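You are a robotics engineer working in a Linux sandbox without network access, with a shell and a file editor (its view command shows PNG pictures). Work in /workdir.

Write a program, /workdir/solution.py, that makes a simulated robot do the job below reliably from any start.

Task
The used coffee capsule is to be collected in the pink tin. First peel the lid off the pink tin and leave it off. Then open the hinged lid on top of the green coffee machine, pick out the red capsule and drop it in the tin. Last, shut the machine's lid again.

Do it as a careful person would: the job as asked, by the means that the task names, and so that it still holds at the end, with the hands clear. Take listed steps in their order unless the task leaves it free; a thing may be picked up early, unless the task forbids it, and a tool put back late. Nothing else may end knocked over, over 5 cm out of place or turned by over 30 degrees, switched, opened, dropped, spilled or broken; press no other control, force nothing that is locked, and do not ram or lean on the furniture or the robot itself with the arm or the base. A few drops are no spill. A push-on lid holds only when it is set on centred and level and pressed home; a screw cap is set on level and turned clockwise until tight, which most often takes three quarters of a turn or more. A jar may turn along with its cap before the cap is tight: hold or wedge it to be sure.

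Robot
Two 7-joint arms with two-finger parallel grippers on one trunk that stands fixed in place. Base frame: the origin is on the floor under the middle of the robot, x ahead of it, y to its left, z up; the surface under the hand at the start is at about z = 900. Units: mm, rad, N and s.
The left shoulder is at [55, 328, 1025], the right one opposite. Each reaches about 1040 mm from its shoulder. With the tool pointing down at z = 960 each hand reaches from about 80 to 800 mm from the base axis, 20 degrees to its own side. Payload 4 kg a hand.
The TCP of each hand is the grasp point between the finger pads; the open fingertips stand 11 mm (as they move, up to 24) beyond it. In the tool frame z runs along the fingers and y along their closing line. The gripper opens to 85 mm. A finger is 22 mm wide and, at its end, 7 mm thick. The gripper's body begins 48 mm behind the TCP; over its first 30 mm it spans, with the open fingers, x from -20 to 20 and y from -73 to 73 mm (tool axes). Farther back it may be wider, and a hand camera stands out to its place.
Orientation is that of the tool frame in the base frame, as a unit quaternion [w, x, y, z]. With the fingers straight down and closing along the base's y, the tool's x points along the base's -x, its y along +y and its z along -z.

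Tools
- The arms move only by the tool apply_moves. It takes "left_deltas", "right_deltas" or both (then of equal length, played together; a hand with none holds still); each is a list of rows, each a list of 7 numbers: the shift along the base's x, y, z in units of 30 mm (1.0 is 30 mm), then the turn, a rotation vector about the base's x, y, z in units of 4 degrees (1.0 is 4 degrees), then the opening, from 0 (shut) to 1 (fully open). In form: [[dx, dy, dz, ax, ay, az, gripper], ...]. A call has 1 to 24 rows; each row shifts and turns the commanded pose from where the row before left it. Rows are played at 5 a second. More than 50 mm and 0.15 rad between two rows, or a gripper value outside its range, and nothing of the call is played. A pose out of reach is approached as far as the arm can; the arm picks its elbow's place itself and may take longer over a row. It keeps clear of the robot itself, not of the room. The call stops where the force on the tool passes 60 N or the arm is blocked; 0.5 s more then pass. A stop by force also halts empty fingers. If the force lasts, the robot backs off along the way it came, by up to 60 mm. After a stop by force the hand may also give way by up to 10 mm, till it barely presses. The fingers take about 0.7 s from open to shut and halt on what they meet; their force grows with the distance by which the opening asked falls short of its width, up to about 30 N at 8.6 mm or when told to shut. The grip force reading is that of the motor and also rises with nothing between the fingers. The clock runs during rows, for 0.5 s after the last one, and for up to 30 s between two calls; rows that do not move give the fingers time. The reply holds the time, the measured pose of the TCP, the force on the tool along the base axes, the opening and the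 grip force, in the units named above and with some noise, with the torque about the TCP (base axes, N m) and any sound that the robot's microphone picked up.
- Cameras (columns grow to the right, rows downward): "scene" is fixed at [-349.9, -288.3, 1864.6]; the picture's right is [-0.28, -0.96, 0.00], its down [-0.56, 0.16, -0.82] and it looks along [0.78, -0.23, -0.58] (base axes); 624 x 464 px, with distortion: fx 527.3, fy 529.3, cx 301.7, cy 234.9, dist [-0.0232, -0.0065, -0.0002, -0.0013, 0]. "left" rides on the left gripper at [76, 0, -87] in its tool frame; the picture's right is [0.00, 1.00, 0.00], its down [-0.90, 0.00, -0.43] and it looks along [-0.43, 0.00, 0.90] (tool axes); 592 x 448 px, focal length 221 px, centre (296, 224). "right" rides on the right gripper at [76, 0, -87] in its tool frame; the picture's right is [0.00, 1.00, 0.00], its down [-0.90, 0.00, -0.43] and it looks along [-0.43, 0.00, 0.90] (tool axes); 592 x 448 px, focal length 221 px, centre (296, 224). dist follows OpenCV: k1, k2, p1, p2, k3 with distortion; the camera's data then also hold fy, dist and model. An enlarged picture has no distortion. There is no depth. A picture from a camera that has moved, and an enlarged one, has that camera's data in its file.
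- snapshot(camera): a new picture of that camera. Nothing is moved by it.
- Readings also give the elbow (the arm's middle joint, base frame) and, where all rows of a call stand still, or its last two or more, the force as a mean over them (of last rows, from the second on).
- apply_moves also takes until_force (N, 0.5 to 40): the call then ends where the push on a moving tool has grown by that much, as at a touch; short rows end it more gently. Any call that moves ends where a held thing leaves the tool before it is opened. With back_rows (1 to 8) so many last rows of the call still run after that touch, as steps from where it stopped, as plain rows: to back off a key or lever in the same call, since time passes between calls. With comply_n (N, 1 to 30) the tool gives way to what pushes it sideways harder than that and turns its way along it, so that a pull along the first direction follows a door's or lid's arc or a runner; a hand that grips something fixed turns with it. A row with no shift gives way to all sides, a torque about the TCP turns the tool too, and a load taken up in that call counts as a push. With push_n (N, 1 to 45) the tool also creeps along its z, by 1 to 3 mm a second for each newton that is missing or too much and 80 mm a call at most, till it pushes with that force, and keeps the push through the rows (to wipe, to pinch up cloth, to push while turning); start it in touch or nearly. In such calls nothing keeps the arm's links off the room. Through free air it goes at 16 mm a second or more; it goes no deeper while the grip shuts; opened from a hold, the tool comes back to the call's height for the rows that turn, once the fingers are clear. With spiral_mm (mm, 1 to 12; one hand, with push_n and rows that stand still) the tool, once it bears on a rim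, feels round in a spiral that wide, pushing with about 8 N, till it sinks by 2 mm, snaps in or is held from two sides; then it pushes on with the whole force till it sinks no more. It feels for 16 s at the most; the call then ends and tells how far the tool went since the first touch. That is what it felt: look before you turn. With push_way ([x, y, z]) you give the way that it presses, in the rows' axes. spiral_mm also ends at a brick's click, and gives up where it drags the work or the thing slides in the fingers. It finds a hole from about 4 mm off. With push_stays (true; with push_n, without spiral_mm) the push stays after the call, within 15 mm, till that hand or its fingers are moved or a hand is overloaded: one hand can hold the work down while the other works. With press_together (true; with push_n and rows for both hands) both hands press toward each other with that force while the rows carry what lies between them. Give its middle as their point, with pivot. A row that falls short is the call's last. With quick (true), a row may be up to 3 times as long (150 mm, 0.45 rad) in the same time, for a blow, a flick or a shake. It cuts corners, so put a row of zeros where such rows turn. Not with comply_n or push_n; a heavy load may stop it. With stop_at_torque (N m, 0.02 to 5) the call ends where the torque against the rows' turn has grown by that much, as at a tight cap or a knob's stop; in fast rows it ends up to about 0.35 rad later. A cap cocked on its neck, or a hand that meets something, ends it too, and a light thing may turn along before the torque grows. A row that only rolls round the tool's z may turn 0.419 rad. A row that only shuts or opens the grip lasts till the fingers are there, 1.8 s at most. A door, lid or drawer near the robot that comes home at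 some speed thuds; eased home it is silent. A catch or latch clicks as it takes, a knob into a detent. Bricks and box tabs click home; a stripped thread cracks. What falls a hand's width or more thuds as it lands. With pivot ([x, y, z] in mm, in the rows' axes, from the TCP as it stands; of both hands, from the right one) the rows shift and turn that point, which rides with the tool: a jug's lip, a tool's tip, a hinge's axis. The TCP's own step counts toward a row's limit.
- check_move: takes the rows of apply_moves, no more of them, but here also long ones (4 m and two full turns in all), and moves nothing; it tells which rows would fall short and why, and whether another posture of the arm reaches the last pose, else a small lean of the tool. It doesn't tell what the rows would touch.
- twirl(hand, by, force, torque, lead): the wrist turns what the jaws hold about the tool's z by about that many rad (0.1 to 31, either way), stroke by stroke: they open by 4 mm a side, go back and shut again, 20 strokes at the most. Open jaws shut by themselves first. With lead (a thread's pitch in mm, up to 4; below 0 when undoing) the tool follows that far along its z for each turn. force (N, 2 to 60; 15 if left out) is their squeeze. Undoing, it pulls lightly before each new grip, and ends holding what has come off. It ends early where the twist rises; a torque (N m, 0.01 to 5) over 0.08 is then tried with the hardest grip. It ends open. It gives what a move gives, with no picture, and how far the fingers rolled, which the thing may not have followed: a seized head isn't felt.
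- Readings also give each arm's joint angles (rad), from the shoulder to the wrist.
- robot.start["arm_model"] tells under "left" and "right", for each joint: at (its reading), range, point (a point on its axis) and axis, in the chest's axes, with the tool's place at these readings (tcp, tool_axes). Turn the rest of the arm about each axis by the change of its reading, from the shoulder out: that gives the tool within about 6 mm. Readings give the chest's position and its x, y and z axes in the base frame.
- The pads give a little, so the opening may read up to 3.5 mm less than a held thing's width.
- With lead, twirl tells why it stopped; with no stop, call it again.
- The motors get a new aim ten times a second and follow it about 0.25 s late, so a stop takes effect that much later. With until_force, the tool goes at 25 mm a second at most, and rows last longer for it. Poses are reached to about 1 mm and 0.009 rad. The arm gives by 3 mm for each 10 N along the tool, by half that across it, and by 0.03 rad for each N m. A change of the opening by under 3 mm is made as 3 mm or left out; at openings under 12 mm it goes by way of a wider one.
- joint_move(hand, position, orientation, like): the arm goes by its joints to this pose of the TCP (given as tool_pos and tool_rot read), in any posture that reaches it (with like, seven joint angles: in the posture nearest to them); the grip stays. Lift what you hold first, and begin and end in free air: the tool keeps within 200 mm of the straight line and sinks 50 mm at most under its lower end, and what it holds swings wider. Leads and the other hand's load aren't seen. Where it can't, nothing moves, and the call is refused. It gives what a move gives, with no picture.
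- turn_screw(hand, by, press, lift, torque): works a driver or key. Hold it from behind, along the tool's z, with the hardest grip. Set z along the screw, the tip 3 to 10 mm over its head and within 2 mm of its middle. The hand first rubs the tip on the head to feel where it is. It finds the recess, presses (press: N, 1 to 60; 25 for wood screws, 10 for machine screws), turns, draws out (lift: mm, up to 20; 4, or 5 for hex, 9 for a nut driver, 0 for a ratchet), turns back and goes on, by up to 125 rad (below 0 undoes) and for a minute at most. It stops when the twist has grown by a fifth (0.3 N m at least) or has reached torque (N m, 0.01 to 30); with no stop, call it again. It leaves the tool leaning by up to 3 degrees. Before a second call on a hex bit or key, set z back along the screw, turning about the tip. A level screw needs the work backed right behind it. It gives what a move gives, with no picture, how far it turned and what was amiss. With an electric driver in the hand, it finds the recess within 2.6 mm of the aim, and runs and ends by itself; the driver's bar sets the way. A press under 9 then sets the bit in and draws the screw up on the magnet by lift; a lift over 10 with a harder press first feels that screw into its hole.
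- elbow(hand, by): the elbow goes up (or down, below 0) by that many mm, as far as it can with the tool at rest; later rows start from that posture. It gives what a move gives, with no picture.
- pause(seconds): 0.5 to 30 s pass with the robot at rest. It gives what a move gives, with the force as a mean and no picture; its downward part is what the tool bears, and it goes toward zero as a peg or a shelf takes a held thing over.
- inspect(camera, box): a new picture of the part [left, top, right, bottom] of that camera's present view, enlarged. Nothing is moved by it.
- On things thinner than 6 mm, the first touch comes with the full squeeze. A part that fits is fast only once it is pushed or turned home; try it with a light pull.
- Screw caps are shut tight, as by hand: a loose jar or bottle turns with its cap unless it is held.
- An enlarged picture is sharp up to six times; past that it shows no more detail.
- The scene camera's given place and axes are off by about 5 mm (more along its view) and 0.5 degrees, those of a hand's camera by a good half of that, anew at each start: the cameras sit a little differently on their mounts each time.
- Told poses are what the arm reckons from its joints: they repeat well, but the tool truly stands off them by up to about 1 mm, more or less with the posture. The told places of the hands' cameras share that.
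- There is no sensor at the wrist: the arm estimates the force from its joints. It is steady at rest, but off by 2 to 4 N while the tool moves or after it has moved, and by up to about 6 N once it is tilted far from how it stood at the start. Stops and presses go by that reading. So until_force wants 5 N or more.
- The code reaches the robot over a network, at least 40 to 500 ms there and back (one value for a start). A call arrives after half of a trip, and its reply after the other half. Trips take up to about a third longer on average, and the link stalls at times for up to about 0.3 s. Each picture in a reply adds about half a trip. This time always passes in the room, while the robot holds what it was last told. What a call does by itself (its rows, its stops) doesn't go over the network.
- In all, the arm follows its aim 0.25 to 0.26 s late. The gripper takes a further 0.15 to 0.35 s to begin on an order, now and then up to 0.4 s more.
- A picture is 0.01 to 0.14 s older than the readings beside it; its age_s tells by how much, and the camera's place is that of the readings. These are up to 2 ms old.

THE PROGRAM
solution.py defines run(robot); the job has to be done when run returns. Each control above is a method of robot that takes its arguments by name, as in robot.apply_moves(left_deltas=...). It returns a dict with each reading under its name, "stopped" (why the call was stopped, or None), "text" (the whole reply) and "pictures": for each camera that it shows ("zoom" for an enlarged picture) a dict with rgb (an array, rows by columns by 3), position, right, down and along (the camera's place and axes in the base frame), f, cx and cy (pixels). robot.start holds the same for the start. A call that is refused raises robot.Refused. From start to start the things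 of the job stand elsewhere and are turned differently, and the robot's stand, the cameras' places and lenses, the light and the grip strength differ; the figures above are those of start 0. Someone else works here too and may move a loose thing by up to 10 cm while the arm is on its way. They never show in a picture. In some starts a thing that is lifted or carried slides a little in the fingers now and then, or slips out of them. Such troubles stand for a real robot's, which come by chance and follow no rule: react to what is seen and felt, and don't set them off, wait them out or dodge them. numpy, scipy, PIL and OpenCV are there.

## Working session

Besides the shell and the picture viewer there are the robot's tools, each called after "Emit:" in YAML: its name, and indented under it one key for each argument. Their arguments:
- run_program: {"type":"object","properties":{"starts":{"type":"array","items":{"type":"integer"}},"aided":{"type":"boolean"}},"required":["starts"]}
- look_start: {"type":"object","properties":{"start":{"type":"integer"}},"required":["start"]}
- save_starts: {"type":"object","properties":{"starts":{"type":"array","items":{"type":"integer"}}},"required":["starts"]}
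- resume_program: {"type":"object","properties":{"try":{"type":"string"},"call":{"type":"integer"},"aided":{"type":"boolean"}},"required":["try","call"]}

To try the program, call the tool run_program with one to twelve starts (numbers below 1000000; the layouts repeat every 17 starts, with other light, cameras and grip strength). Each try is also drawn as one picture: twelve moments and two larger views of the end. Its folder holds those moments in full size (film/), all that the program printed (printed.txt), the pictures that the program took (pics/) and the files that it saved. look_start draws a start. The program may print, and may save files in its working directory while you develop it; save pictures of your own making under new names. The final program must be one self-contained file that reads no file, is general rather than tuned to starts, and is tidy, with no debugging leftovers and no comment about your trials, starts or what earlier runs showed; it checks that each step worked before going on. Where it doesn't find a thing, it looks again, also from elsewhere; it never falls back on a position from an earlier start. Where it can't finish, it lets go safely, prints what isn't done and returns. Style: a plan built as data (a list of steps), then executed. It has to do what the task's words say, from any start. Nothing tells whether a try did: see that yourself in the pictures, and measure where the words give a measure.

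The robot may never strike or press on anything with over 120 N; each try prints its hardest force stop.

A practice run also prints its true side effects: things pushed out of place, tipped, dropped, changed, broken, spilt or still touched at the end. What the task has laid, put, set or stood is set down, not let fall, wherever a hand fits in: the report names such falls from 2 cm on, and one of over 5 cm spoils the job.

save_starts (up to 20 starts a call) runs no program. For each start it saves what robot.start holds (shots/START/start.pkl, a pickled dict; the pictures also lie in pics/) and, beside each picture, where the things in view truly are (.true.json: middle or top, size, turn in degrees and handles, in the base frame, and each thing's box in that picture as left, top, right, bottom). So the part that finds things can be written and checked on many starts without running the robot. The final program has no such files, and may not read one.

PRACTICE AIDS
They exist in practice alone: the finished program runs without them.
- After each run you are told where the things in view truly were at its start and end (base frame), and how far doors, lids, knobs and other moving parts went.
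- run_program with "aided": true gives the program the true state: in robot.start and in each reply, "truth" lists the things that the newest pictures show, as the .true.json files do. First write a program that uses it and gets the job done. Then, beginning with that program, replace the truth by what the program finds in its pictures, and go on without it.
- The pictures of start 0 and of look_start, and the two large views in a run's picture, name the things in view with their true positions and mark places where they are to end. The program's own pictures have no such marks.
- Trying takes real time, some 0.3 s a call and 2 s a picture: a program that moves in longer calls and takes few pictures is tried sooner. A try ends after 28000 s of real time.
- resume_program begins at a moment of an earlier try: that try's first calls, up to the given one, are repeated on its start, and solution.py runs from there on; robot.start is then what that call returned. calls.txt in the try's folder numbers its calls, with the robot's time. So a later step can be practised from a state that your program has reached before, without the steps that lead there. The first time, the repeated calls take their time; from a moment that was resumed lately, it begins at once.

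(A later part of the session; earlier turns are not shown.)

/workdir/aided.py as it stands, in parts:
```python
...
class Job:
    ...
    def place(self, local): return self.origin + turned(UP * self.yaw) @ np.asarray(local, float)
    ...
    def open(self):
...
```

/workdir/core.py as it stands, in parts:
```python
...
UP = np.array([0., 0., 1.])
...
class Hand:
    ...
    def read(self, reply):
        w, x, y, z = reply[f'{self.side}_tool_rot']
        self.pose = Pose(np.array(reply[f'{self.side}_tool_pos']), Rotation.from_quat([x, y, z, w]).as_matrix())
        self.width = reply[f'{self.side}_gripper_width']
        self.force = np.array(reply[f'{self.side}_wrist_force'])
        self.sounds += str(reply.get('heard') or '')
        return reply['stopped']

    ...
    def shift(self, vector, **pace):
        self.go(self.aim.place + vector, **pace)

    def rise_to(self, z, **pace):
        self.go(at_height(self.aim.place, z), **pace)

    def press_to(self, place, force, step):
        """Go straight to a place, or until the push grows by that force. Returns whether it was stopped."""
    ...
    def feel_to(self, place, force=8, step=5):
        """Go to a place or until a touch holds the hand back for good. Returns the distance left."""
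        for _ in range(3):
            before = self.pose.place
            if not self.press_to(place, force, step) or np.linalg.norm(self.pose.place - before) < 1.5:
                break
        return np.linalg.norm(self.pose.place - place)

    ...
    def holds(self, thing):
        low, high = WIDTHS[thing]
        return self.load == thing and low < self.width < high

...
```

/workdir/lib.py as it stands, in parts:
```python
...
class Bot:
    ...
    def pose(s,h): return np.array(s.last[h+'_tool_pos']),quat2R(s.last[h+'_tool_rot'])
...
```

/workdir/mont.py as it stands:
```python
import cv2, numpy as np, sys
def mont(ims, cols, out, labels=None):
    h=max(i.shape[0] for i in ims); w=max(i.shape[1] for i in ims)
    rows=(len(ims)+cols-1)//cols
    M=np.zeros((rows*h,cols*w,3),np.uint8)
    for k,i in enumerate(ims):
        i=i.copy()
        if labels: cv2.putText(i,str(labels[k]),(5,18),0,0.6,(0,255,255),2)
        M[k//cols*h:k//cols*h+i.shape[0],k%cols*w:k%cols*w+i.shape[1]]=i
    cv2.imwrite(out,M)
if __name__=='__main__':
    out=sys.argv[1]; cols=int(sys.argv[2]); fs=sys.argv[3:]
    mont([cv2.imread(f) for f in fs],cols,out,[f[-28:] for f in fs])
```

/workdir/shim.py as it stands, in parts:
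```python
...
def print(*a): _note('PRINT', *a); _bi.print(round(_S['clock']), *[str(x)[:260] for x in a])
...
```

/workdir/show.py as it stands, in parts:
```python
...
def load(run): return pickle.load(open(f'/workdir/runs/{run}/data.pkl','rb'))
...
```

```bash
cd /workdir && sed -n 720,1100p core.py; cat shim.py fault.py
```

```text
        tin, shoulder = self.tin.place, self.right.shoulder
        arm = tin - 400 * heading(self.tin.yaw + self.grip_side)
        places = np.array([place for place in self.worktop.free_places(62)
                           if gap(place, tin, arm) > 165 and gap(place, tin, self.home.place) > 150
                           and 220 < distance(place, shoulder) < 620
                           and distance(place, on_machine(KNOB, self.machine)) > 180])
        require(len(places), 'there is no free place on the worktop')
        cost = (distance(places, tin) + np.maximum(distance(places, shoulder) - 450, 0)
                - 3 * np.minimum(self.worktop.clearance(places), 95))
        return peaks(-cost, places, -np.inf, 80)

    def lay_aside(self):
        """Set what the right hand holds down on the bare worktop."""
        hand = self.right
        for place in self.resting_places():
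            hand.go(at_height(place, HOVER), attitude(bearing(hand.aim.axes[:, 0])), step=20)
            hand.rise_to(WORKTOP + 90, step=20)
            if hand.lower_to(WORKTOP + 10, step=5) < 30:
                hand.release()
                hand.shift(UP * 40, step=8)
                hand.rise_to(HOVER)
                return
            hand.rise_to(HOVER, step=20)
        raise Setback('something is in the way wherever the hand comes down')

    def is_displaced(self):
        return differ(self.tin, self.home, 25, rad(18))

    def withdraw_left(self):
        hand = self.left
        if self.left_way_out:
            hand.release()
            hand.follow(self.left_way_out, step=12)
            self.left_way_out = []
            hand.settle(rad(-10))

    def put_tin_back(self):
        self.carry_tin(self.home)
        self.right.release()
        self.right.rise_to(HOVER, step=8)

    def tin_redness(self):
        view = self.locate_tin([MOUTH])
        return red_patch(view, at_height(self.tin.place, WORKTOP + 15), 24)[0]

    def see_tin_ready(self):
        self.tin_glow = self.tin_redness()

    # Working the machine

    def facing_machine(self, pitch):
        return attitude(self.machine[2] + np.pi, rad(pitch))

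    def at_knob(self, angle, back=7):
        """The hand's pose on the knob, or farther back, with the flap at this angle."""
        axes = self.facing_machine(80)
        return Pose(on_flap(KNOB, [*self.machine[:3], angle]) - back * axes[:, 2], axes)

    def measure_machine(self):
        """The shut machine is measured from two sides. Of the open one, only clear changes are taken over."""
        hand, known = self.right, self.machine
        hand.go(on_machine([260, 0, 320], known), self.facing_machine(68), WIDE)
        high = hand.look()
        fits = [fit_machine([high], np.array([*known[:3], angle]), (16, 8, 4), True) for angle in (0, rad(45), FLAP_OPEN)]
        seen = max(fits, key=lambda fit: fit[0])[1]
        require(shows_machine(high, seen), 'the machine is not in view')
        angle = known[3] if abs(seen[3] - known[3]) < rad(20) else seen[3]
        moved = distance(on_machine(SEAT, seen), on_machine(SEAT, known)) > 20
        self.machine = np.array([*(seen if moved or angle < rad(20) else known)[:3], angle])
        if angle < rad(20):
            hand.go(*self.at_knob(angle, 60))
            self.machine = fit_machine([high, hand.look()], self.machine, (8, 4, 2, 1, .5, .25))[1]

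    def swing_flap(self, target):
        """Take the knob and lead it along its arc."""
        hand, start = self.right, self.machine[3]
        hand.go(*self.at_knob(start, 60), AJAR)
        hand.go(*self.at_knob(start, 30), step=15)
        require(hand.feel_to(self.at_knob(start).place) < 5, 'the hand met something before the knob')
        hand.grip('knob')
        try:
            hand.follow([self.at_knob(angle) for angle in np.linspace(start, target, int(abs(target - start) / rad(4)) + 2)[1:]])
        finally:
            knob = hand.pose.place + 7 * hand.pose.axes[:, 2] - on_machine(HINGE, self.machine)
            self.machine[3] = np.arctan2(knob[2], knob @ heading(self.machine[2])) - np.arctan2((KNOB - HINGE)[2], KNOB[0])
        require(hand.holds('knob'), 'the knob has slipped')

    def leave_knob(self):
        self.right.release()
        self.right.shift(-70 * self.right.aim.axes[:, 2], step=15)

    def open_machine(self):
        self.swing_flap(FLAP_OPEN)
        self.leave_knob()

    def shut_machine(self):
        hand = self.right
        self.swing_flap(rad(8))
        hand.sounds = ''
        for force in (8, 20):
            if 'click' not in hand.sounds:
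                hand.press_to(self.at_knob(rad(-4)).place, force, 2.5)
        self.leave_knob()
        angle = fit_machine([hand.look()], self.machine.copy(), (8, 4, 2, 1, .5), True)[1][3]
        self.machine[3] = 0 if angle < rad(7 if 'click' in hand.sounds else 3) else angle
        require(self.machine[3] == 0, "the machine's lid is still ajar")

    # Moving the capsule

    def sight_capsule(self, place, axes, opening, reach):
        """Look for the capsule from where the hand would start toward it."""
        self.right.go(place + UP * 17 - 105 * axes[:, 2], axes, opening)
        redness, middle = red_patch(self.right.look(), place, reach)
        self.capsule = Pose(middle, axes) if redness > .5 else None

    def look_in_seat(self):
        """The jaws stay narrower than the ring around the seat, so that they come down on top of it."""
        seat = on_machine(SEAT, self.machine)
        self.search_views = []
        self.right.go(on_machine([190, 0, 300], self.machine), self.facing_machine(80), AJAR)
        self.sight_capsule(seat, self.facing_machine(84), AJAR, 14)
        if self.capsule and distance(self.capsule.place, seat) < 7:
            self.capsule = Pose(seat, self.capsule.axes)

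    def grasp_axes(self, middle):
        """The tool axes that reach a loose capsule with the most room to the machine, the tin and other things."""
        shoulder = self.right.shoulder
        hull = np.vstack([*gripper_parts(60), lattice((55, 100), (-25, 25), (-70, -110)),
                          lattice((-45, 45), (-45, 45), (-120, -180, -240, -310))])
        swept = np.vstack([hull - [0, 0, back] for back in (12, 55, 105)])

        def crowding(option):
            turn, pitch = option
            axes = attitude(bearing(middle - shoulder) + turn, pitch)
            points = middle + UP * 10 + swept @ axes.T
            machine = room_to_machine(points, self.machine)
            tin = np.maximum(distance(points, self.tin.place) - 50, points[:, 2] - RIM)
            others = np.maximum(self.worktop.clearance(points), points[:, 2] - WORKTOP - 90) + 99 * (machine < 50)
            room = np.minimum(np.minimum(machine, tin), others + 6)
            out_of_reach = not 280 < np.linalg.norm(middle - 322 * axes[:, 2] - shoulder) < 715
            return (np.maximum(12 - room, 0) ** 2).sum() + 20 * abs(pitch) + 5 * abs(turn) + 1e6 * out_of_reach

        turn, pitch = min(itertools.product(rad(np.arange(-90, 91, 15)), rad([0, -25, 25, 45, 68])), key=crowding)
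        return attitude(bearing(middle - shoulder) + turn, pitch)

    def search(self, views):
        """Look through the views so far for the capsule: on top of the machine, on its cup stand, on the worktop."""
        self.search_views += views
        floor = self.worktop.grid + UP * 15
        grids = [level_grid(on_machine([100, 0, 0], self.machine), 120, 3, WORKTOP + z) for z in (187, 55)]
        allowed = [(np.abs(room_to_machine(grid, self.machine) - 12) < 5) & (room_to_machine(grid - UP * 18, self.machine) < 0)
                   for grid in grids]
        allowed.append((room_to_machine(floor, self.machine) > 5) & ~self.worktop.red_things
                       & (distance(floor, self.tin.place) > 45) & (distance(floor, self.right.shoulder) > 150))
        heats = [red_spots(self.search_views, grid) * mask for grid, mask in zip([*grids, floor], allowed)]
        places = np.vstack([grid.reshape(-1, 3) for grid in [*grids, floor]])
        for middle in peaks(np.concatenate([heat.ravel() for heat in heats]), places, .25, 40):
            axes = self.facing_machine(84) if middle[2] > RIM else self.grasp_axes(middle)
            self.right.go(self.above_capsule(middle, axes), axes)
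            self.sight_capsule(middle, axes, AJAR + 10, 25)
            if self.capsule:
                return
            self.right.go(self.above_capsule(middle, axes))

    def above_capsule(self, middle, axes):
        """Over the start of the way to the capsule, high enough to pass over the tin."""
        start = middle + UP * 17 - 105 * axes[:, 2]
        return at_height(start, max(start[2], HOVER + 40 * (1 + axes[2, 2])))

    def search_by_machine(self):
        views = []
        for aside in (0, 110, -110):
            self.right.go(on_machine([280, aside, 290], self.machine), attitude(self.machine[2] + np.pi + aside / 300, rad(55)), WIDE)
            views.append(self.right.look())
        self.search(views)

    def look_in_tin(self):
        self.collected = self.tin_redness() > min(.7, self.tin_glow + .3)

    def search_worktop(self):
        self.search(self.sweep())
        require(self.capsule, 'the capsule is not in view')

    def pick_capsule(self):
        """Reach over the capsule, sink till the fingers touch what it rests on, and grip just above that."""
        hand, (middle, axes) = self.right, self.capsule
        place = middle - 14 * at_height(axes[:, 2], 0)
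        require(hand.feel_to(place + UP * 17, step=12) < 10, 'the hand met something before the capsule')
        hand.lower_to(place[2] + 3, step=2)
        hand.shift(UP * (.3 - 5 * axes[2, 2]))
        hand.grip('capsule')
        self.in_hand = (middle - hand.aim.place) @ axes
        hand.shift(UP * 18, step=4)
        hand.shift(-100 * axes[:, 2], step=15)
        hand.rise_to(max(hand.aim.place[2], self.above_capsule(middle, axes)[2]), step=15)
        require(hand.holds('capsule'), 'the capsule has slipped')

    def carry_capsule(self):
        hand = self.right
        axes = attitude(bearing(self.tin.place - hand.shoulder), rad(20))
        hand.go(at_height(self.tin.place - axes @ self.in_hand, RIM + 62), axes, step=25)

    def aim_capsule(self):
        """The hand hides part of the tin from here; in doubt it draws back for a full view."""
        place, yaw = self.tin
        contrast, seen = refine_square(self.right.look(), MOUTH, np.array([*place[:2], yaw, 0]))
        if contrast < .6 or distance(seen, place) > 7:
            self.see_tin_ready()
            self.carry_capsule()

    def drop_capsule(self):
        """The fingers stay above the rim: opened in the tin's mouth, they would wedge there."""
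        require(self.right.lower_to(RIM + 29, step=6) < 8, 'the hand met something over the tin')
        self.right.release()

    def see_capsule_in_tin(self):
        self.look_in_tin()
        require(self.collected, 'the capsule is not in the tin')

    def draw_back(self):
        self.right.go(on_machine([260, 0, 280], self.machine), self.facing_machine(68))

    # Letting go

    def back_off(self):
        """Free the right hand; a tin or lid is set down first, the capsule is kept."""
        hand = self.right
        if hand.holds('lid') or hand.holds('tin'):
            hand.lower_to(WORKTOP + 10, step=5)
        if hand.load and not hand.holds('capsule'):
            hand.release()
        if hand.aim.axes[2, 2] > -.8:
            hand.shift(UP * 18 * hand.holds('capsule'), step=6)
            hand.shift(-90 * hand.aim.axes[:, 2], step=15)
        hand.rise_to(max(hand.aim.place[2], HOVER), step=10)

    def retire(self):
        hand = self.right
        turn = bearing(hand.aim.place - hand.shoulder)
        with suppress(Setback):
            hand.draw_in()
            hand.go(*hand.lookout(turn))
        hand.settle(turn)

    def put_capsule_down(self):
        if self.right.holds('capsule'):
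            self.lay_aside()

    def undone(self):
        faults = [('the lid is still on the tin', self.lidded),
                  ('the tin is not back in its place', self.home and self.is_displaced()),
                  ('the capsule is not in the tin', not self.collected),
                  ("the machine's lid is not shut", self.machine is not None and self.machine[3] > 0)]
        return [fault for fault, found in faults if found]


# ------------------------------------------------------------------------------------------ the plan

# After a setback the plan goes on at the step named in redo. A step is left out unless its when() is true.
Step = namedtuple('Step', 'name action redo when', defaults=[lambda: True])
TRIES = 5


def make_plan(job):
    def lidded():
        return job.lidded

    def flap_down():
        return job.machine[3] < FLAP_OPEN - rad(12)

    def uncollected():
        return not job.collected

    def unheld():
        return not job.collected and not job.right.holds('capsule')

    def lost():
        return unheld() and not job.capsule

    find_machine, find_tin, look_at_tin = 'find the coffee machine', 'find the tin', 'look at the tin'
    measure, find_capsule, review = 'measure the machine', 'find the capsule', 'look at the open machine'
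    return [
        Step(find_machine, job.find_machine, find_machine),
        Step(find_tin, job.find_tin, find_tin),
        Step(look_at_tin, job.locate_tin, look_at_tin),
        Step('take the tin to where both hands reach it', job.take_tin, look_at_tin, lidded),
        Step('hold the tin with the left hand', job.hold_tin, look_at_tin, lidded),
        Step('peel the lid off the tin', job.peel_lid, look_at_tin, lidded),
        Step('lay the lid aside', job.lay_aside, look_at_tin, lidded),
        Step('see that the tin is open', lambda: job.hover_over_tin(MOUTH), look_at_tin),
        Step('take the tin over', lambda: job.grip_tin('tin', RIM - 7), look_at_tin, job.is_displaced),
        Step('draw the left hand back', job.withdraw_left, look_at_tin),
        Step('put the tin back', job.put_tin_back, look_at_tin, job.is_displaced),
        Step('see that the tin stands open', job.see_tin_ready, look_at_tin),
        Step(measure, job.measure_machine, measure),
        Step("open the machine's lid", job.open_machine, measure, flap_down),
        Step(find_capsule, job.look_in_seat, measure, unheld),
        Step('search by the machine', job.search_by_machine, measure, lost),
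        Step('search the tin', job.look_in_tin, measure, lost),
        Step('search the worktop', job.search_worktop, measure, lost),
        Step('pick the capsule', job.pick_capsule, find_capsule, unheld),
        Step('carry the capsule to the tin', job.carry_capsule, find_capsule, uncollected),
        Step('see that the tin is beneath it', job.aim_capsule, find_capsule, uncollected),
        Step('drop the capsule in the tin', job.drop_capsule, find_capsule, uncollected),
        Step('see that the capsule is in the tin', job.see_capsule_in_tin, find_capsule, uncollected),
        Step(review, job.measure_machine, review),
        Step("shut the machine's lid", job.shut_machine, review),
        Step('draw the right hand back', job.draw_back, 'draw the right hand back'),
    ]


def run(robot):
    job = Job(robot)
    plan = make_plan(job)
    names = [step.name for step in plan]
    troubles = (Setback, robot.Refused)
    setbacks, at = Counter(), 0
    while at < len(plan):
        step = plan[at]
        try:
            if step.when():
                step.action()
            at += 1
        except troubles as trouble:
            print(f'Could not {step.name}: {trouble}')
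            setbacks[at] += 1
            giving_up = setbacks[at] == TRIES
            for let_go in [job.back_off, job.withdraw_left, job.retire] + [job.put_capsule_down] * giving_up:
                with suppress(*troubles):
                    let_go()
            if giving_up:
                print('Not done:', '; '.join(job.undone() or [step.name]))
                return
            at = names.index(step.redo)
    print("Done: the capsule is in the open tin and the machine's lid is shut.")


# ======== DEV SHIM
import pickle as _pk, time as _tm, traceback as _tb, builtins as _bi, sys as _sys
_L = open('log.txt', 'w'); _D = []; _T = {}; _S = {'step': '', 'clock': 0}
def _note(*a): _L.write(' '.join(map(str, a)) + '\n'); _L.flush()
def print(*a): _note('PRINT', *a); _bi.print(round(_S['clock']), *[str(x)[:260] for x in a])
_read, _look, _plan, _run = Hand.read, Hand.look, make_plan, run
def _truth(reply):
    for t in reply.get('truth', []) or []: _T[t['name']] = t
def _r(self, reply):
    s = _read(self, reply); _truth(reply); _S['clock'] = reply['clock']; _S['n'] = _S.get('n', -2) + 1
    _note(' ', _S['n'], self.side[0], reply['clock'], self.pose[0], 'F', self.force, 'w', self.width, 'q', np.array(reply[self.side + '_joint angles']), 'el', np.array(reply[self.side + '_elbow']).round(), (s or '')[:150], reply.get('heard') or '')
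    return s
def _l(self):
    reply = self.robot.snapshot(camera=self.side); _truth(reply); _S['n'] += 1
    pic = reply['pictures'][self.side]
    _D.append(dict(tag=_S['step'], fn=_sys._getframe(1).f_code.co_name, pic=pic, pose=tuple(self.pose), width=self.width, offset=self.camera_offset, truth=dict(_T)))
    _note('  look', len(_D) - 1, _D[-1]['fn'], [(k, _T[k]['centre'], _T[k].get('yaw', _T[k].get('now')), _T[k].get('tilt')) for k in ('tea tin', 'lid', ' coffee capsule', 'capsule lid') if k in _T])
    return View(pic, self.pose, self.width, self.camera_offset)
Hand.read, Hand.look = _r, _l
def make_plan(job):
    def wrapped(step):
        def act():
            _S['step'] = step.name; _note('STEP', step.name); t = _tm.process_time()
            try: _hook(job, step.name); return step.action()
            finally: _note('  cpu %.1f' % (_tm.process_time() - t), 'tin', job.tin and (job.tin.place[:2], round(np.degrees(job.tin.yaw), 1)), 'side', round(np.degrees(job.grip_side)), 'machine', job.machine is not None and (job.machine[:2], np.degrees(job.machine[2:])), 'glow', round(float(job.tin_glow), 2))
        return step._replace(action=act)
    return [wrapped(s) for s in _plan(job)]
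def _hook(job, name): pass
def run(robot):
    np.set_printoptions(precision=1, suppress=True, linewidth=250)
    try: _run(robot)
    finally: _pk.dump(_D, open('data.pkl', 'wb'))


# ======== DEV FAULTS
import random as _rn
class _Proxy:
    def __init__(self, robot, faults):
        self._r, self._f, self._seen = robot, faults, Counter()
    def __getattr__(self, k): return getattr(self._r, k)
    def apply_moves(self, **kw):
        rows = kw.get('right_deltas'); fr = _sys._getframe(1); names = []
        while fr: names.append(fr.f_code.co_name); fr = fr.f_back
        for f in list(self._f):
            step, fn, minrows, frac, wide = f
            if rows and _S['step'].startswith(step) and fn in names and len(rows) >= minrows and rows[0][6] == 0 and 'until_force' not in kw:
                self._f.remove(f); k = int(frac * (len(rows) - 1))
                r = self._r.apply_moves(right_deltas=rows[:k] + [row[:6] + [wide] for row in rows[k:k + 4]])
                _S['n'] += 2
                r = self._r.apply_moves(right_deltas=[[0, 0, 0, 0, 0, 0, wide]] * 3 + [[0, 0, 0, 0, 0, 0, 0]] * 5)
                r = self._r.apply_moves(right_deltas=[[0, 0, 0, 0, 0, 0, 0]])
                print('FAULT', step, round(frac, 2), r['right_tool_pos'])
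                r['stopped'] = 'the held thing left the tool (injected)'
                return r
        return self._r.apply_moves(**kw)
_run2 = run
def run(robot):
    rnd = _rn.Random(int(robot.start['pictures']['scene']['rgb'].astype(np.int64).sum()))
    _run2(_Proxy(robot, _faults(rnd)))

def _hook(job, name):
    for f in list(_MOVES):
        if name.startswith(f[0]):
            _MOVES.remove(f); print('FAULT belief', name, f[1])
            job.tin = Square(job.tin.place + f[1], job.tin.yaw + .3)
_MOVES = []
```

```bash
cd /workdir && cat lg.sh cs.py; ls runs | tail -15; ./lg.sh 027_start56 "STEP pick the capsule" 16 200; ./lg.sh 027_start52 "STEP pick the capsule" 12 200; python cs.py '027*'
```

```text
#!/bin/bash
# lg.sh run [from-pattern] [n]
sed -n "/${2:-STEP}/,\$p" /workdir/runs/$1/log.txt | sed -e 's/np.float64//g' -e "s/, ('capsule lid'[^)]*)//" -e 's/ el \[[^]]*\]//' -e 's/(right hand): //' -e 's/; the commanded.*//' -e 's/the force on the tool changed by as much as was asked/TOUCH/' -e 's/  */ /g' | grep -v '^ cpu' | cut -c1-${4:-200} | head -${3:-60}
import glob,re,sys,pickle,numpy as np
for f in sorted(glob.glob(f'/workdir/runs/{sys.argv[1]}_start*/log.txt')):
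    L=open(f).read().split('\n'); out=[]; step=''
    for l in L:
        if l.startswith('STEP'): step=l[5:]; 
        if l.startswith('STEP pick'): out.append('|')
        m=re.match(r'\s+(\d+) r ([\d.]+) \[([^\]]*)\] F \[([^\]]*)\] w ([\d.]+)',l)
        if m and step.startswith(('pick the','drop the')):
            p=[float(x) for x in m[3].split()]; w=float(m[5])
            if w<42: out.append(f'{p[2]:.1f}:{w}' if out[-1]=='|' else f'{w}')
        if 'look' in l and step.startswith('drop the'):
            m2=re.search(r"coffee capsule', (\[[^\]]*\]), ([-\d.]+), (\d+)",l)
            if m2: out.append(f'cap-tcp {np.round(np.array(eval(m2[1]))-p)} tilt {m2[3]}')
    print(f.split('/')[-2],' '.join(out))
026_start43
026_start44
026_start54
027_start51
027_start52
027_start53
027_start56
027_start57
027_start58
027_start59
027_start60
027_start61
027_start64
027_start65
027_start72
STEP pick the capsule
 61 r 135.8 [ 773.7 -532.5 1104.1] F [-2.2 0. 2.8] w 47.6 q [-0.2 0.7 -0.4 1.6 2.1 1.2 -2.3] 
 62 r 138.3 [ 773.7 -532.5 1097. ] F [-1.4 0.2 5.1] w 47.6 q [-0.2 0.8 -0.4 1.6 2.1 1.2 -2.3] stopped in row 8 TOUCH
 63 r 140.0 [ 773.6 -532.5 1096.8] F [-1.3 0.2 10.4] w 47.6 q [-0.2 0.8 -0.4 1.6 2.1 1.2 -2.3] 
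 64 r 141.1 [ 773.6 -532.5 1096.8] F [-1.4 0.1 10.5] w 47.6 q [-0.2 0.8 -0.4 1.6 2.1 1.2 -2.3] 
 65 r 142.9 [ 773.2 -532. 1097.2] F [-1.8 0.2 9.7] w 26.5 q [-0.2 0.8 -0.4 1.6 2.1 1.2 -2.3] 
 66 r 144.9 [ 773.6 -532.1 1108.3] F [-1.2 0.7 2.2] w 26.5 q [-0.2 0.7 -0.4 1.6 2.1 1.2 -2.3] 
 67 r 146.2 [ 742.5 -498.4 1113.1] F [-0.7 -1.3 3.1] w 0.0 q [-0.1 0.7 -0.4 1.7 2.1 1.3 -2.3] stopped in row 4 the held thing left the tool
PRINT Could not pick the capsule: stopped in row 4 the held thing left the tool
 68 r 148.0 [ 742.9 -498.4 1113.1] F [-0.1 -1.6 3.5] w 23.9 q [-0.1 0.7 -0.4 1.7 2.1 1.3 -2.3] 
 69 r 149.1 [ 742.9 -498.4 1113.1] F [-0.2 -1.6 3.5] w 23.9 q [-0.1 0.7 -0.4 1.7 2.1 1.3 -2.3] 
 70 r 151.4 [ 681.6 -432.8 1122.5] F [-2. -0.6 3.7] w 23.9 q [-0. 0.6 -0.4 1.8 1.9 1.4 -2.4] 
 71 r 152.4 [ 681.8 -432.8 1122.3] F [-2. -0.5 3.6] w 23.9 q [-0. 0.6 -0.4 1.8 1.9 1.4 -2.4] 
 72 r 157.1 [ 371. -381.3 1188.9] F [0.7 0.2 1.5] w 23.9 q [-0.1 -0.2 0.1 1.7 0. 1.4 -0. ] 
 73 r 158.4 [ 371. -380.7 1189.8] F [0. 0. 0.8] w 23.9 q [-0.1 -0.2 0. 1.7 0. 1.4 -0. ] 
STEP find the capsule
STEP pick the capsule
 62 r 120.4 [ 733.1 -582.4 1104.4] F [-4.2 0.6 1.7] w 47.5 q [-2.5 -1.2 -1.6 1.7 0.4 -0.3 -1.6] 
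 63 r 122.0 [ 733.1 -582.3 1104.3] F [-3.1 0.1 1.5] w 47.5 q [-2.5 -1.2 -1.6 1.7 0.4 -0.3 -1.6] stopped in row 4 TOUCH
 64 r 122.9 [ 733.1 -582.3 1104.3] F [-3. 0. 0.9] w 47.5 q [-2.5 -1.2 -1.6 1.7 0.4 -0.3 -1.6] 
 65 r 124.3 [ 733. -582.8 1104.8] F [-2.5 1.3 -1.5] w 25.6 q [-2.5 -1.2 -1.6 1.7 0.4 -0.3 -1.6] 
 66 r 126.0 [ 733.5 -582.7 1122.8] F [-3.9 0.9 -1.4] w 25.6 q [-2.5 -1.1 -1.6 1.7 0.4 -0.3 -1.6] 
 67 r 128.1 [ 664.1 -511.4 1133.3] F [-3.6 -0.6 -1.5] w 25.6 q [-2.2 -1.1 -1.5 1.9 0.4 -0.2 -1.5] 
 68 r 129.0 [ 664.5 -511.4 1133. ] F [-3.1 -0.4 -1.3] w 25.6 q [-2.2 -1.1 -1.5 1.9 0.4 -0.2 -1.5] 
STEP carry the capsule to the tin
 69 r 133.1 [ 284.6 -616.2 1073.8] F [-0.7 -0.1 0.9] w 25.6 q [-1.1 -0.1 -0.2 1.9 -0. 1. 0. ] 
STEP see that the tin is beneath it
 look 15 aim_capsule [('tea tin', [277.0, -610.0, 956.0], 93.0, 0), ('lid', [438.0, -539.0, 909.0], 93.0, 0), (' coffee capsule', [279.0, -610.0, 1060.0], -117.0, 63)]
027_start51 | 1099.0:25.8 25.8 25.8 25.8 25.8
027_start52 | 1104.8:25.6 25.6 25.6 25.6 25.6
027_start53 | 1098.6:25.9 25.9 25.9 25.9 25.9
027_start56 | 1097.2:26.5 26.5 0.0 23.9 23.9 23.9 23.9 23.9 23.9 | 1097.5:33.1 33.1 33.1 33.1 33.1
027_start57 | 1099.3:39.9 26.1 26.1 26.1 26.1 26.1
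027_start58 | 1099.5:26.0 26.0 26.0 26.0 25.6
027_start59 | 1100.0:25.9 25.9 25.9 25.9 25.9
027_start60 | 1100.0:25.5 25.5 25.5 25.5 25.5
027_start61 | 1101.0:26.1 26.1 26.1 26.1 26.1
027_start64 | 1099.4:25.9 25.9 25.9 25.9 25.9
027_start65 | 1100.0:25.9 25.9 25.9 25.9 25.6
027_start72 | 1099.6:25.8 25.8 25.8 25.8 25.8
```

```bash
cd /workdir && python - <<'E'
import pickle
D=pickle.load(open('runs/027_start52/data.pkl','rb'))
for d in D:
    if 'capsule' in d['tag'] and ' coffee capsule' in d['truth']:
        print(d['tag'], d['truth'][' coffee capsule'])
print({k:v for k,v in D[-1]['truth'].items() if 'machine' in k or 'capsule' in k})
E
cat fl.py show.py
```

```text
find the capsule {'name': ' coffee capsule', 'centre': [737.0, -592.0, 1085.0], 'size': [34.0, 34.0, 26.0], 'yaw': -90.0, 'tilt': 0, 'foot_top_z': [1072.0, 1098.0]}
see that the capsule is in the tin {'name': ' coffee capsule', 'centre': [269.0, -609.0, 917.0], 'size': [34.0, 34.0, 26.0], 'yaw': 107.0, 'tilt': 104, 'foot_top_z': [895.0, 940.0]}
{'capsule lid': {'name': 'capsule lid', 'centre': [727.0, -581.0, 1113.0], 'handles': [[674.0, -523.0, 1103.0]], 'moves': 'turns', 'axis': [0.74, 0.68, 0.0], 'pivot': [771.0, -628.0, 1129.0], 'now': -0.0, 'shut_open': [0.0, 95.0]}, 'mild roast coffee capsule': {'name': 'mild roast coffee capsule', 'centre': [159.0, -933.0, 913.0], 'size': [34.0, 34.0, 26.0], 'yaw': -90.0, 'tilt': 0, 'foot_top_z': [900.0, 926.0]}, 'dark roast coffee capsule': {'name': 'dark roast coffee capsule', 'centre': [99.0, -949.0, 913.0], 'size': [34.0, 34.0, 26.0], 'yaw': -90.0, 'tilt': 0, 'foot_top_z': [900.0, 926.0]}, 'decaf coffee capsule': {'name': 'decaf coffee capsule', 'centre': [39.0, -966.0, 913.0], 'size': [34.0, 34.0, 26.0], 'yaw': -90.0, 'tilt': 0, 'foot_top_z': [900.0, 926.0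]}, 'coffee machine': {'name': 'coffee machine', 'centre': [786.0, -644.0, 1014.0], 'size': [110.0, 286.0, 229.0], 'yaw': -137.0, 'tilt': 0, 'foot_top_z': [900.0, 1129.0]}, 'ristretto coffee capsule': {'name': 'ristretto coffee capsule', 'centre': [766.0, -609.0, 1482.0], 'size': [34.0, 34.0, 26.0], 'yaw': -90.0, 'tilt': 0, 'foot_top_z': [1469.0, 1495.0]}, ' coffee capsule': {'name': ' coffee capsule', 'centre': [269.0, -609.0, 917.0], 'size': [34.0, 34.0, 26.0], 'yaw': 107.0, 'tilt': 104, 'foot_top_z': [895.0, 940.0]}}
import glob,re,sys
for f in sorted(glob.glob(f'/workdir/runs/{sys.argv[1]}_start*/log.txt')):
    t=open(f).read()
    if 'Could not' not in t: continue
    print('==',f.split('/')[-2], *re.findall(r'PRINT (FAULT.*)',t))
    t=t[t.index('Could not'):]; last=None
    for l in t.split('\n'):
        m=re.search(r"look \d+ (\w+).*coffee capsule', (\[[^\]]*\]), ([-\d.]+), (\d+)",l)
        if m and m[2]!=last: last=m[2]; print('   ',m[1],m[2],m[3],m[4])
        if l.startswith('STEP'): step=l[5:]
        m=re.match(r'\s+(\d+) r ([\d.]+) \[([^\]]*)\] F \[([^\]]*)\] w ([\d.]+)',l)
        if m and 'step' in dir() and step.startswith('pick the') and float(m[5])<45 and pw>45: print('    grip',m[3],m[5])
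        if m: pw=float(m[5])
import sys,pickle,cv2,numpy as np
from mont import mont
def load(run): return pickle.load(open(f'/workdir/runs/{run}/data.pkl','rb'))
def show(items,out,cols=3,scale=1.,crop=None):
    ims=[];lb=[]
    for run,i in items:
        d=load(run)[i]; im=d['pic']['rgb'][:,:,::-1]
        if crop: im=im[crop[1]:crop[3],crop[0]:crop[2]]
        ims.append(cv2.resize(im,None,fx=scale,fy=scale,interpolation=cv2.INTER_AREA if scale<1 else cv2.INTER_CUBIC)); lb.append(f'{run} {i} {d["fn"]}')
    mont(ims,cols,out,lb)
```

```bash
cd /workdir && cp core.py core_027.py && python - <<'E'
s=open('core.py').read()
s=s.replace("""        for _ in range(3):
            before = self.pose.place
            if not self.press_to(place, force, step) or np.linalg.norm(self.pose.place - before) < 1.5:
                break
""","""        for attempt in range(3):
            before = self.pose.place
            if not self.press_to(place, force, step) or (attempt and np.linalg.norm(self.pose.place - before) < 1.5):
                break
""")
s=s.replace("""        hand.shift(UP * (.3 - 5 * axes[2, 2]))
""","""        hand.rise_to(hand.pose.place[2] + .3 - 5 * axes[2, 2])
""")
s=s.replace("hand.shift(UP * 18, step=4)","hand.shift(UP * 25, step=4)")
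s=s.replace("hand.shift(UP * 18 * hand.holds('capsule'), step=6)","hand.shift(UP * 25 * hand.holds('capsule'), step=6)")
s=s.replace("rise_to","to_height")
open('core.py','w').write(s)
E
diff core.py core_027.py | grep -v height | grep -v rise_to | head -30
(cat core.py shim.py fault.py; cat <<'E'

TRIES = 9
def _faults(rnd): return [('pick the capsule','pick_capsule',4,rnd.random(),.5) for _ in range(1)] + [('pick the capsule','pick_capsule',4,rnd.random(),.5)]
E
) > solution.py; python -c "import ast;ast.parse(open('solution.py').read())"
```

```text
465c465
---
479c479
<         for attempt in range(3):
---
>         for _ in range(3):
481c481
<             if not self.press_to(place, force, step) or (attempt and np.linalg.norm(self.pose.place - before) < 1.5):
---
>             if not self.press_to(place, force, step) or np.linalg.norm(self.pose.place - before) < 1.5:
672c672
---
736c736
---
740c740
---
742c742
---
759c759
---
909c909
---
>         hand.shift(UP * (.3 - 5 * axes[2, 2]))
912c912
<         hand.shift(UP * 25, step=4)
---
>         hand.shift(UP * 18, step=4)
914c914
---
952c952
```

```bash
cd /workdir && python - <<'E'
s=open('fault.py').read()
s=s.replace("step, fn, minrows, frac, wide = f","step, fn, minrows, frac, wide = f[:5]")
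s=s.replace("""                self._f.remove(f); k =""","""                if len(f) > 5 and f[5] > 0:
                    self._f[self._f.index(f)] = (*f[:5], f[5] - 1); break
                self._f.remove(f); k =""")
open('fault.py','w').write(s)
E
(cat core.py shim.py fault.py; cat <<'E'

TRIES = 9
def _faults(rnd): return [('pick the capsule','pick_capsule',4,rnd.random(),.5,1), ('pick the capsule','pick_capsule',4,rnd.random(),.5,rnd.randrange(2))]
E
) > solution.py; python -c "import ast;ast.parse(open('solution.py').read())"
```

```text
(no output)
```

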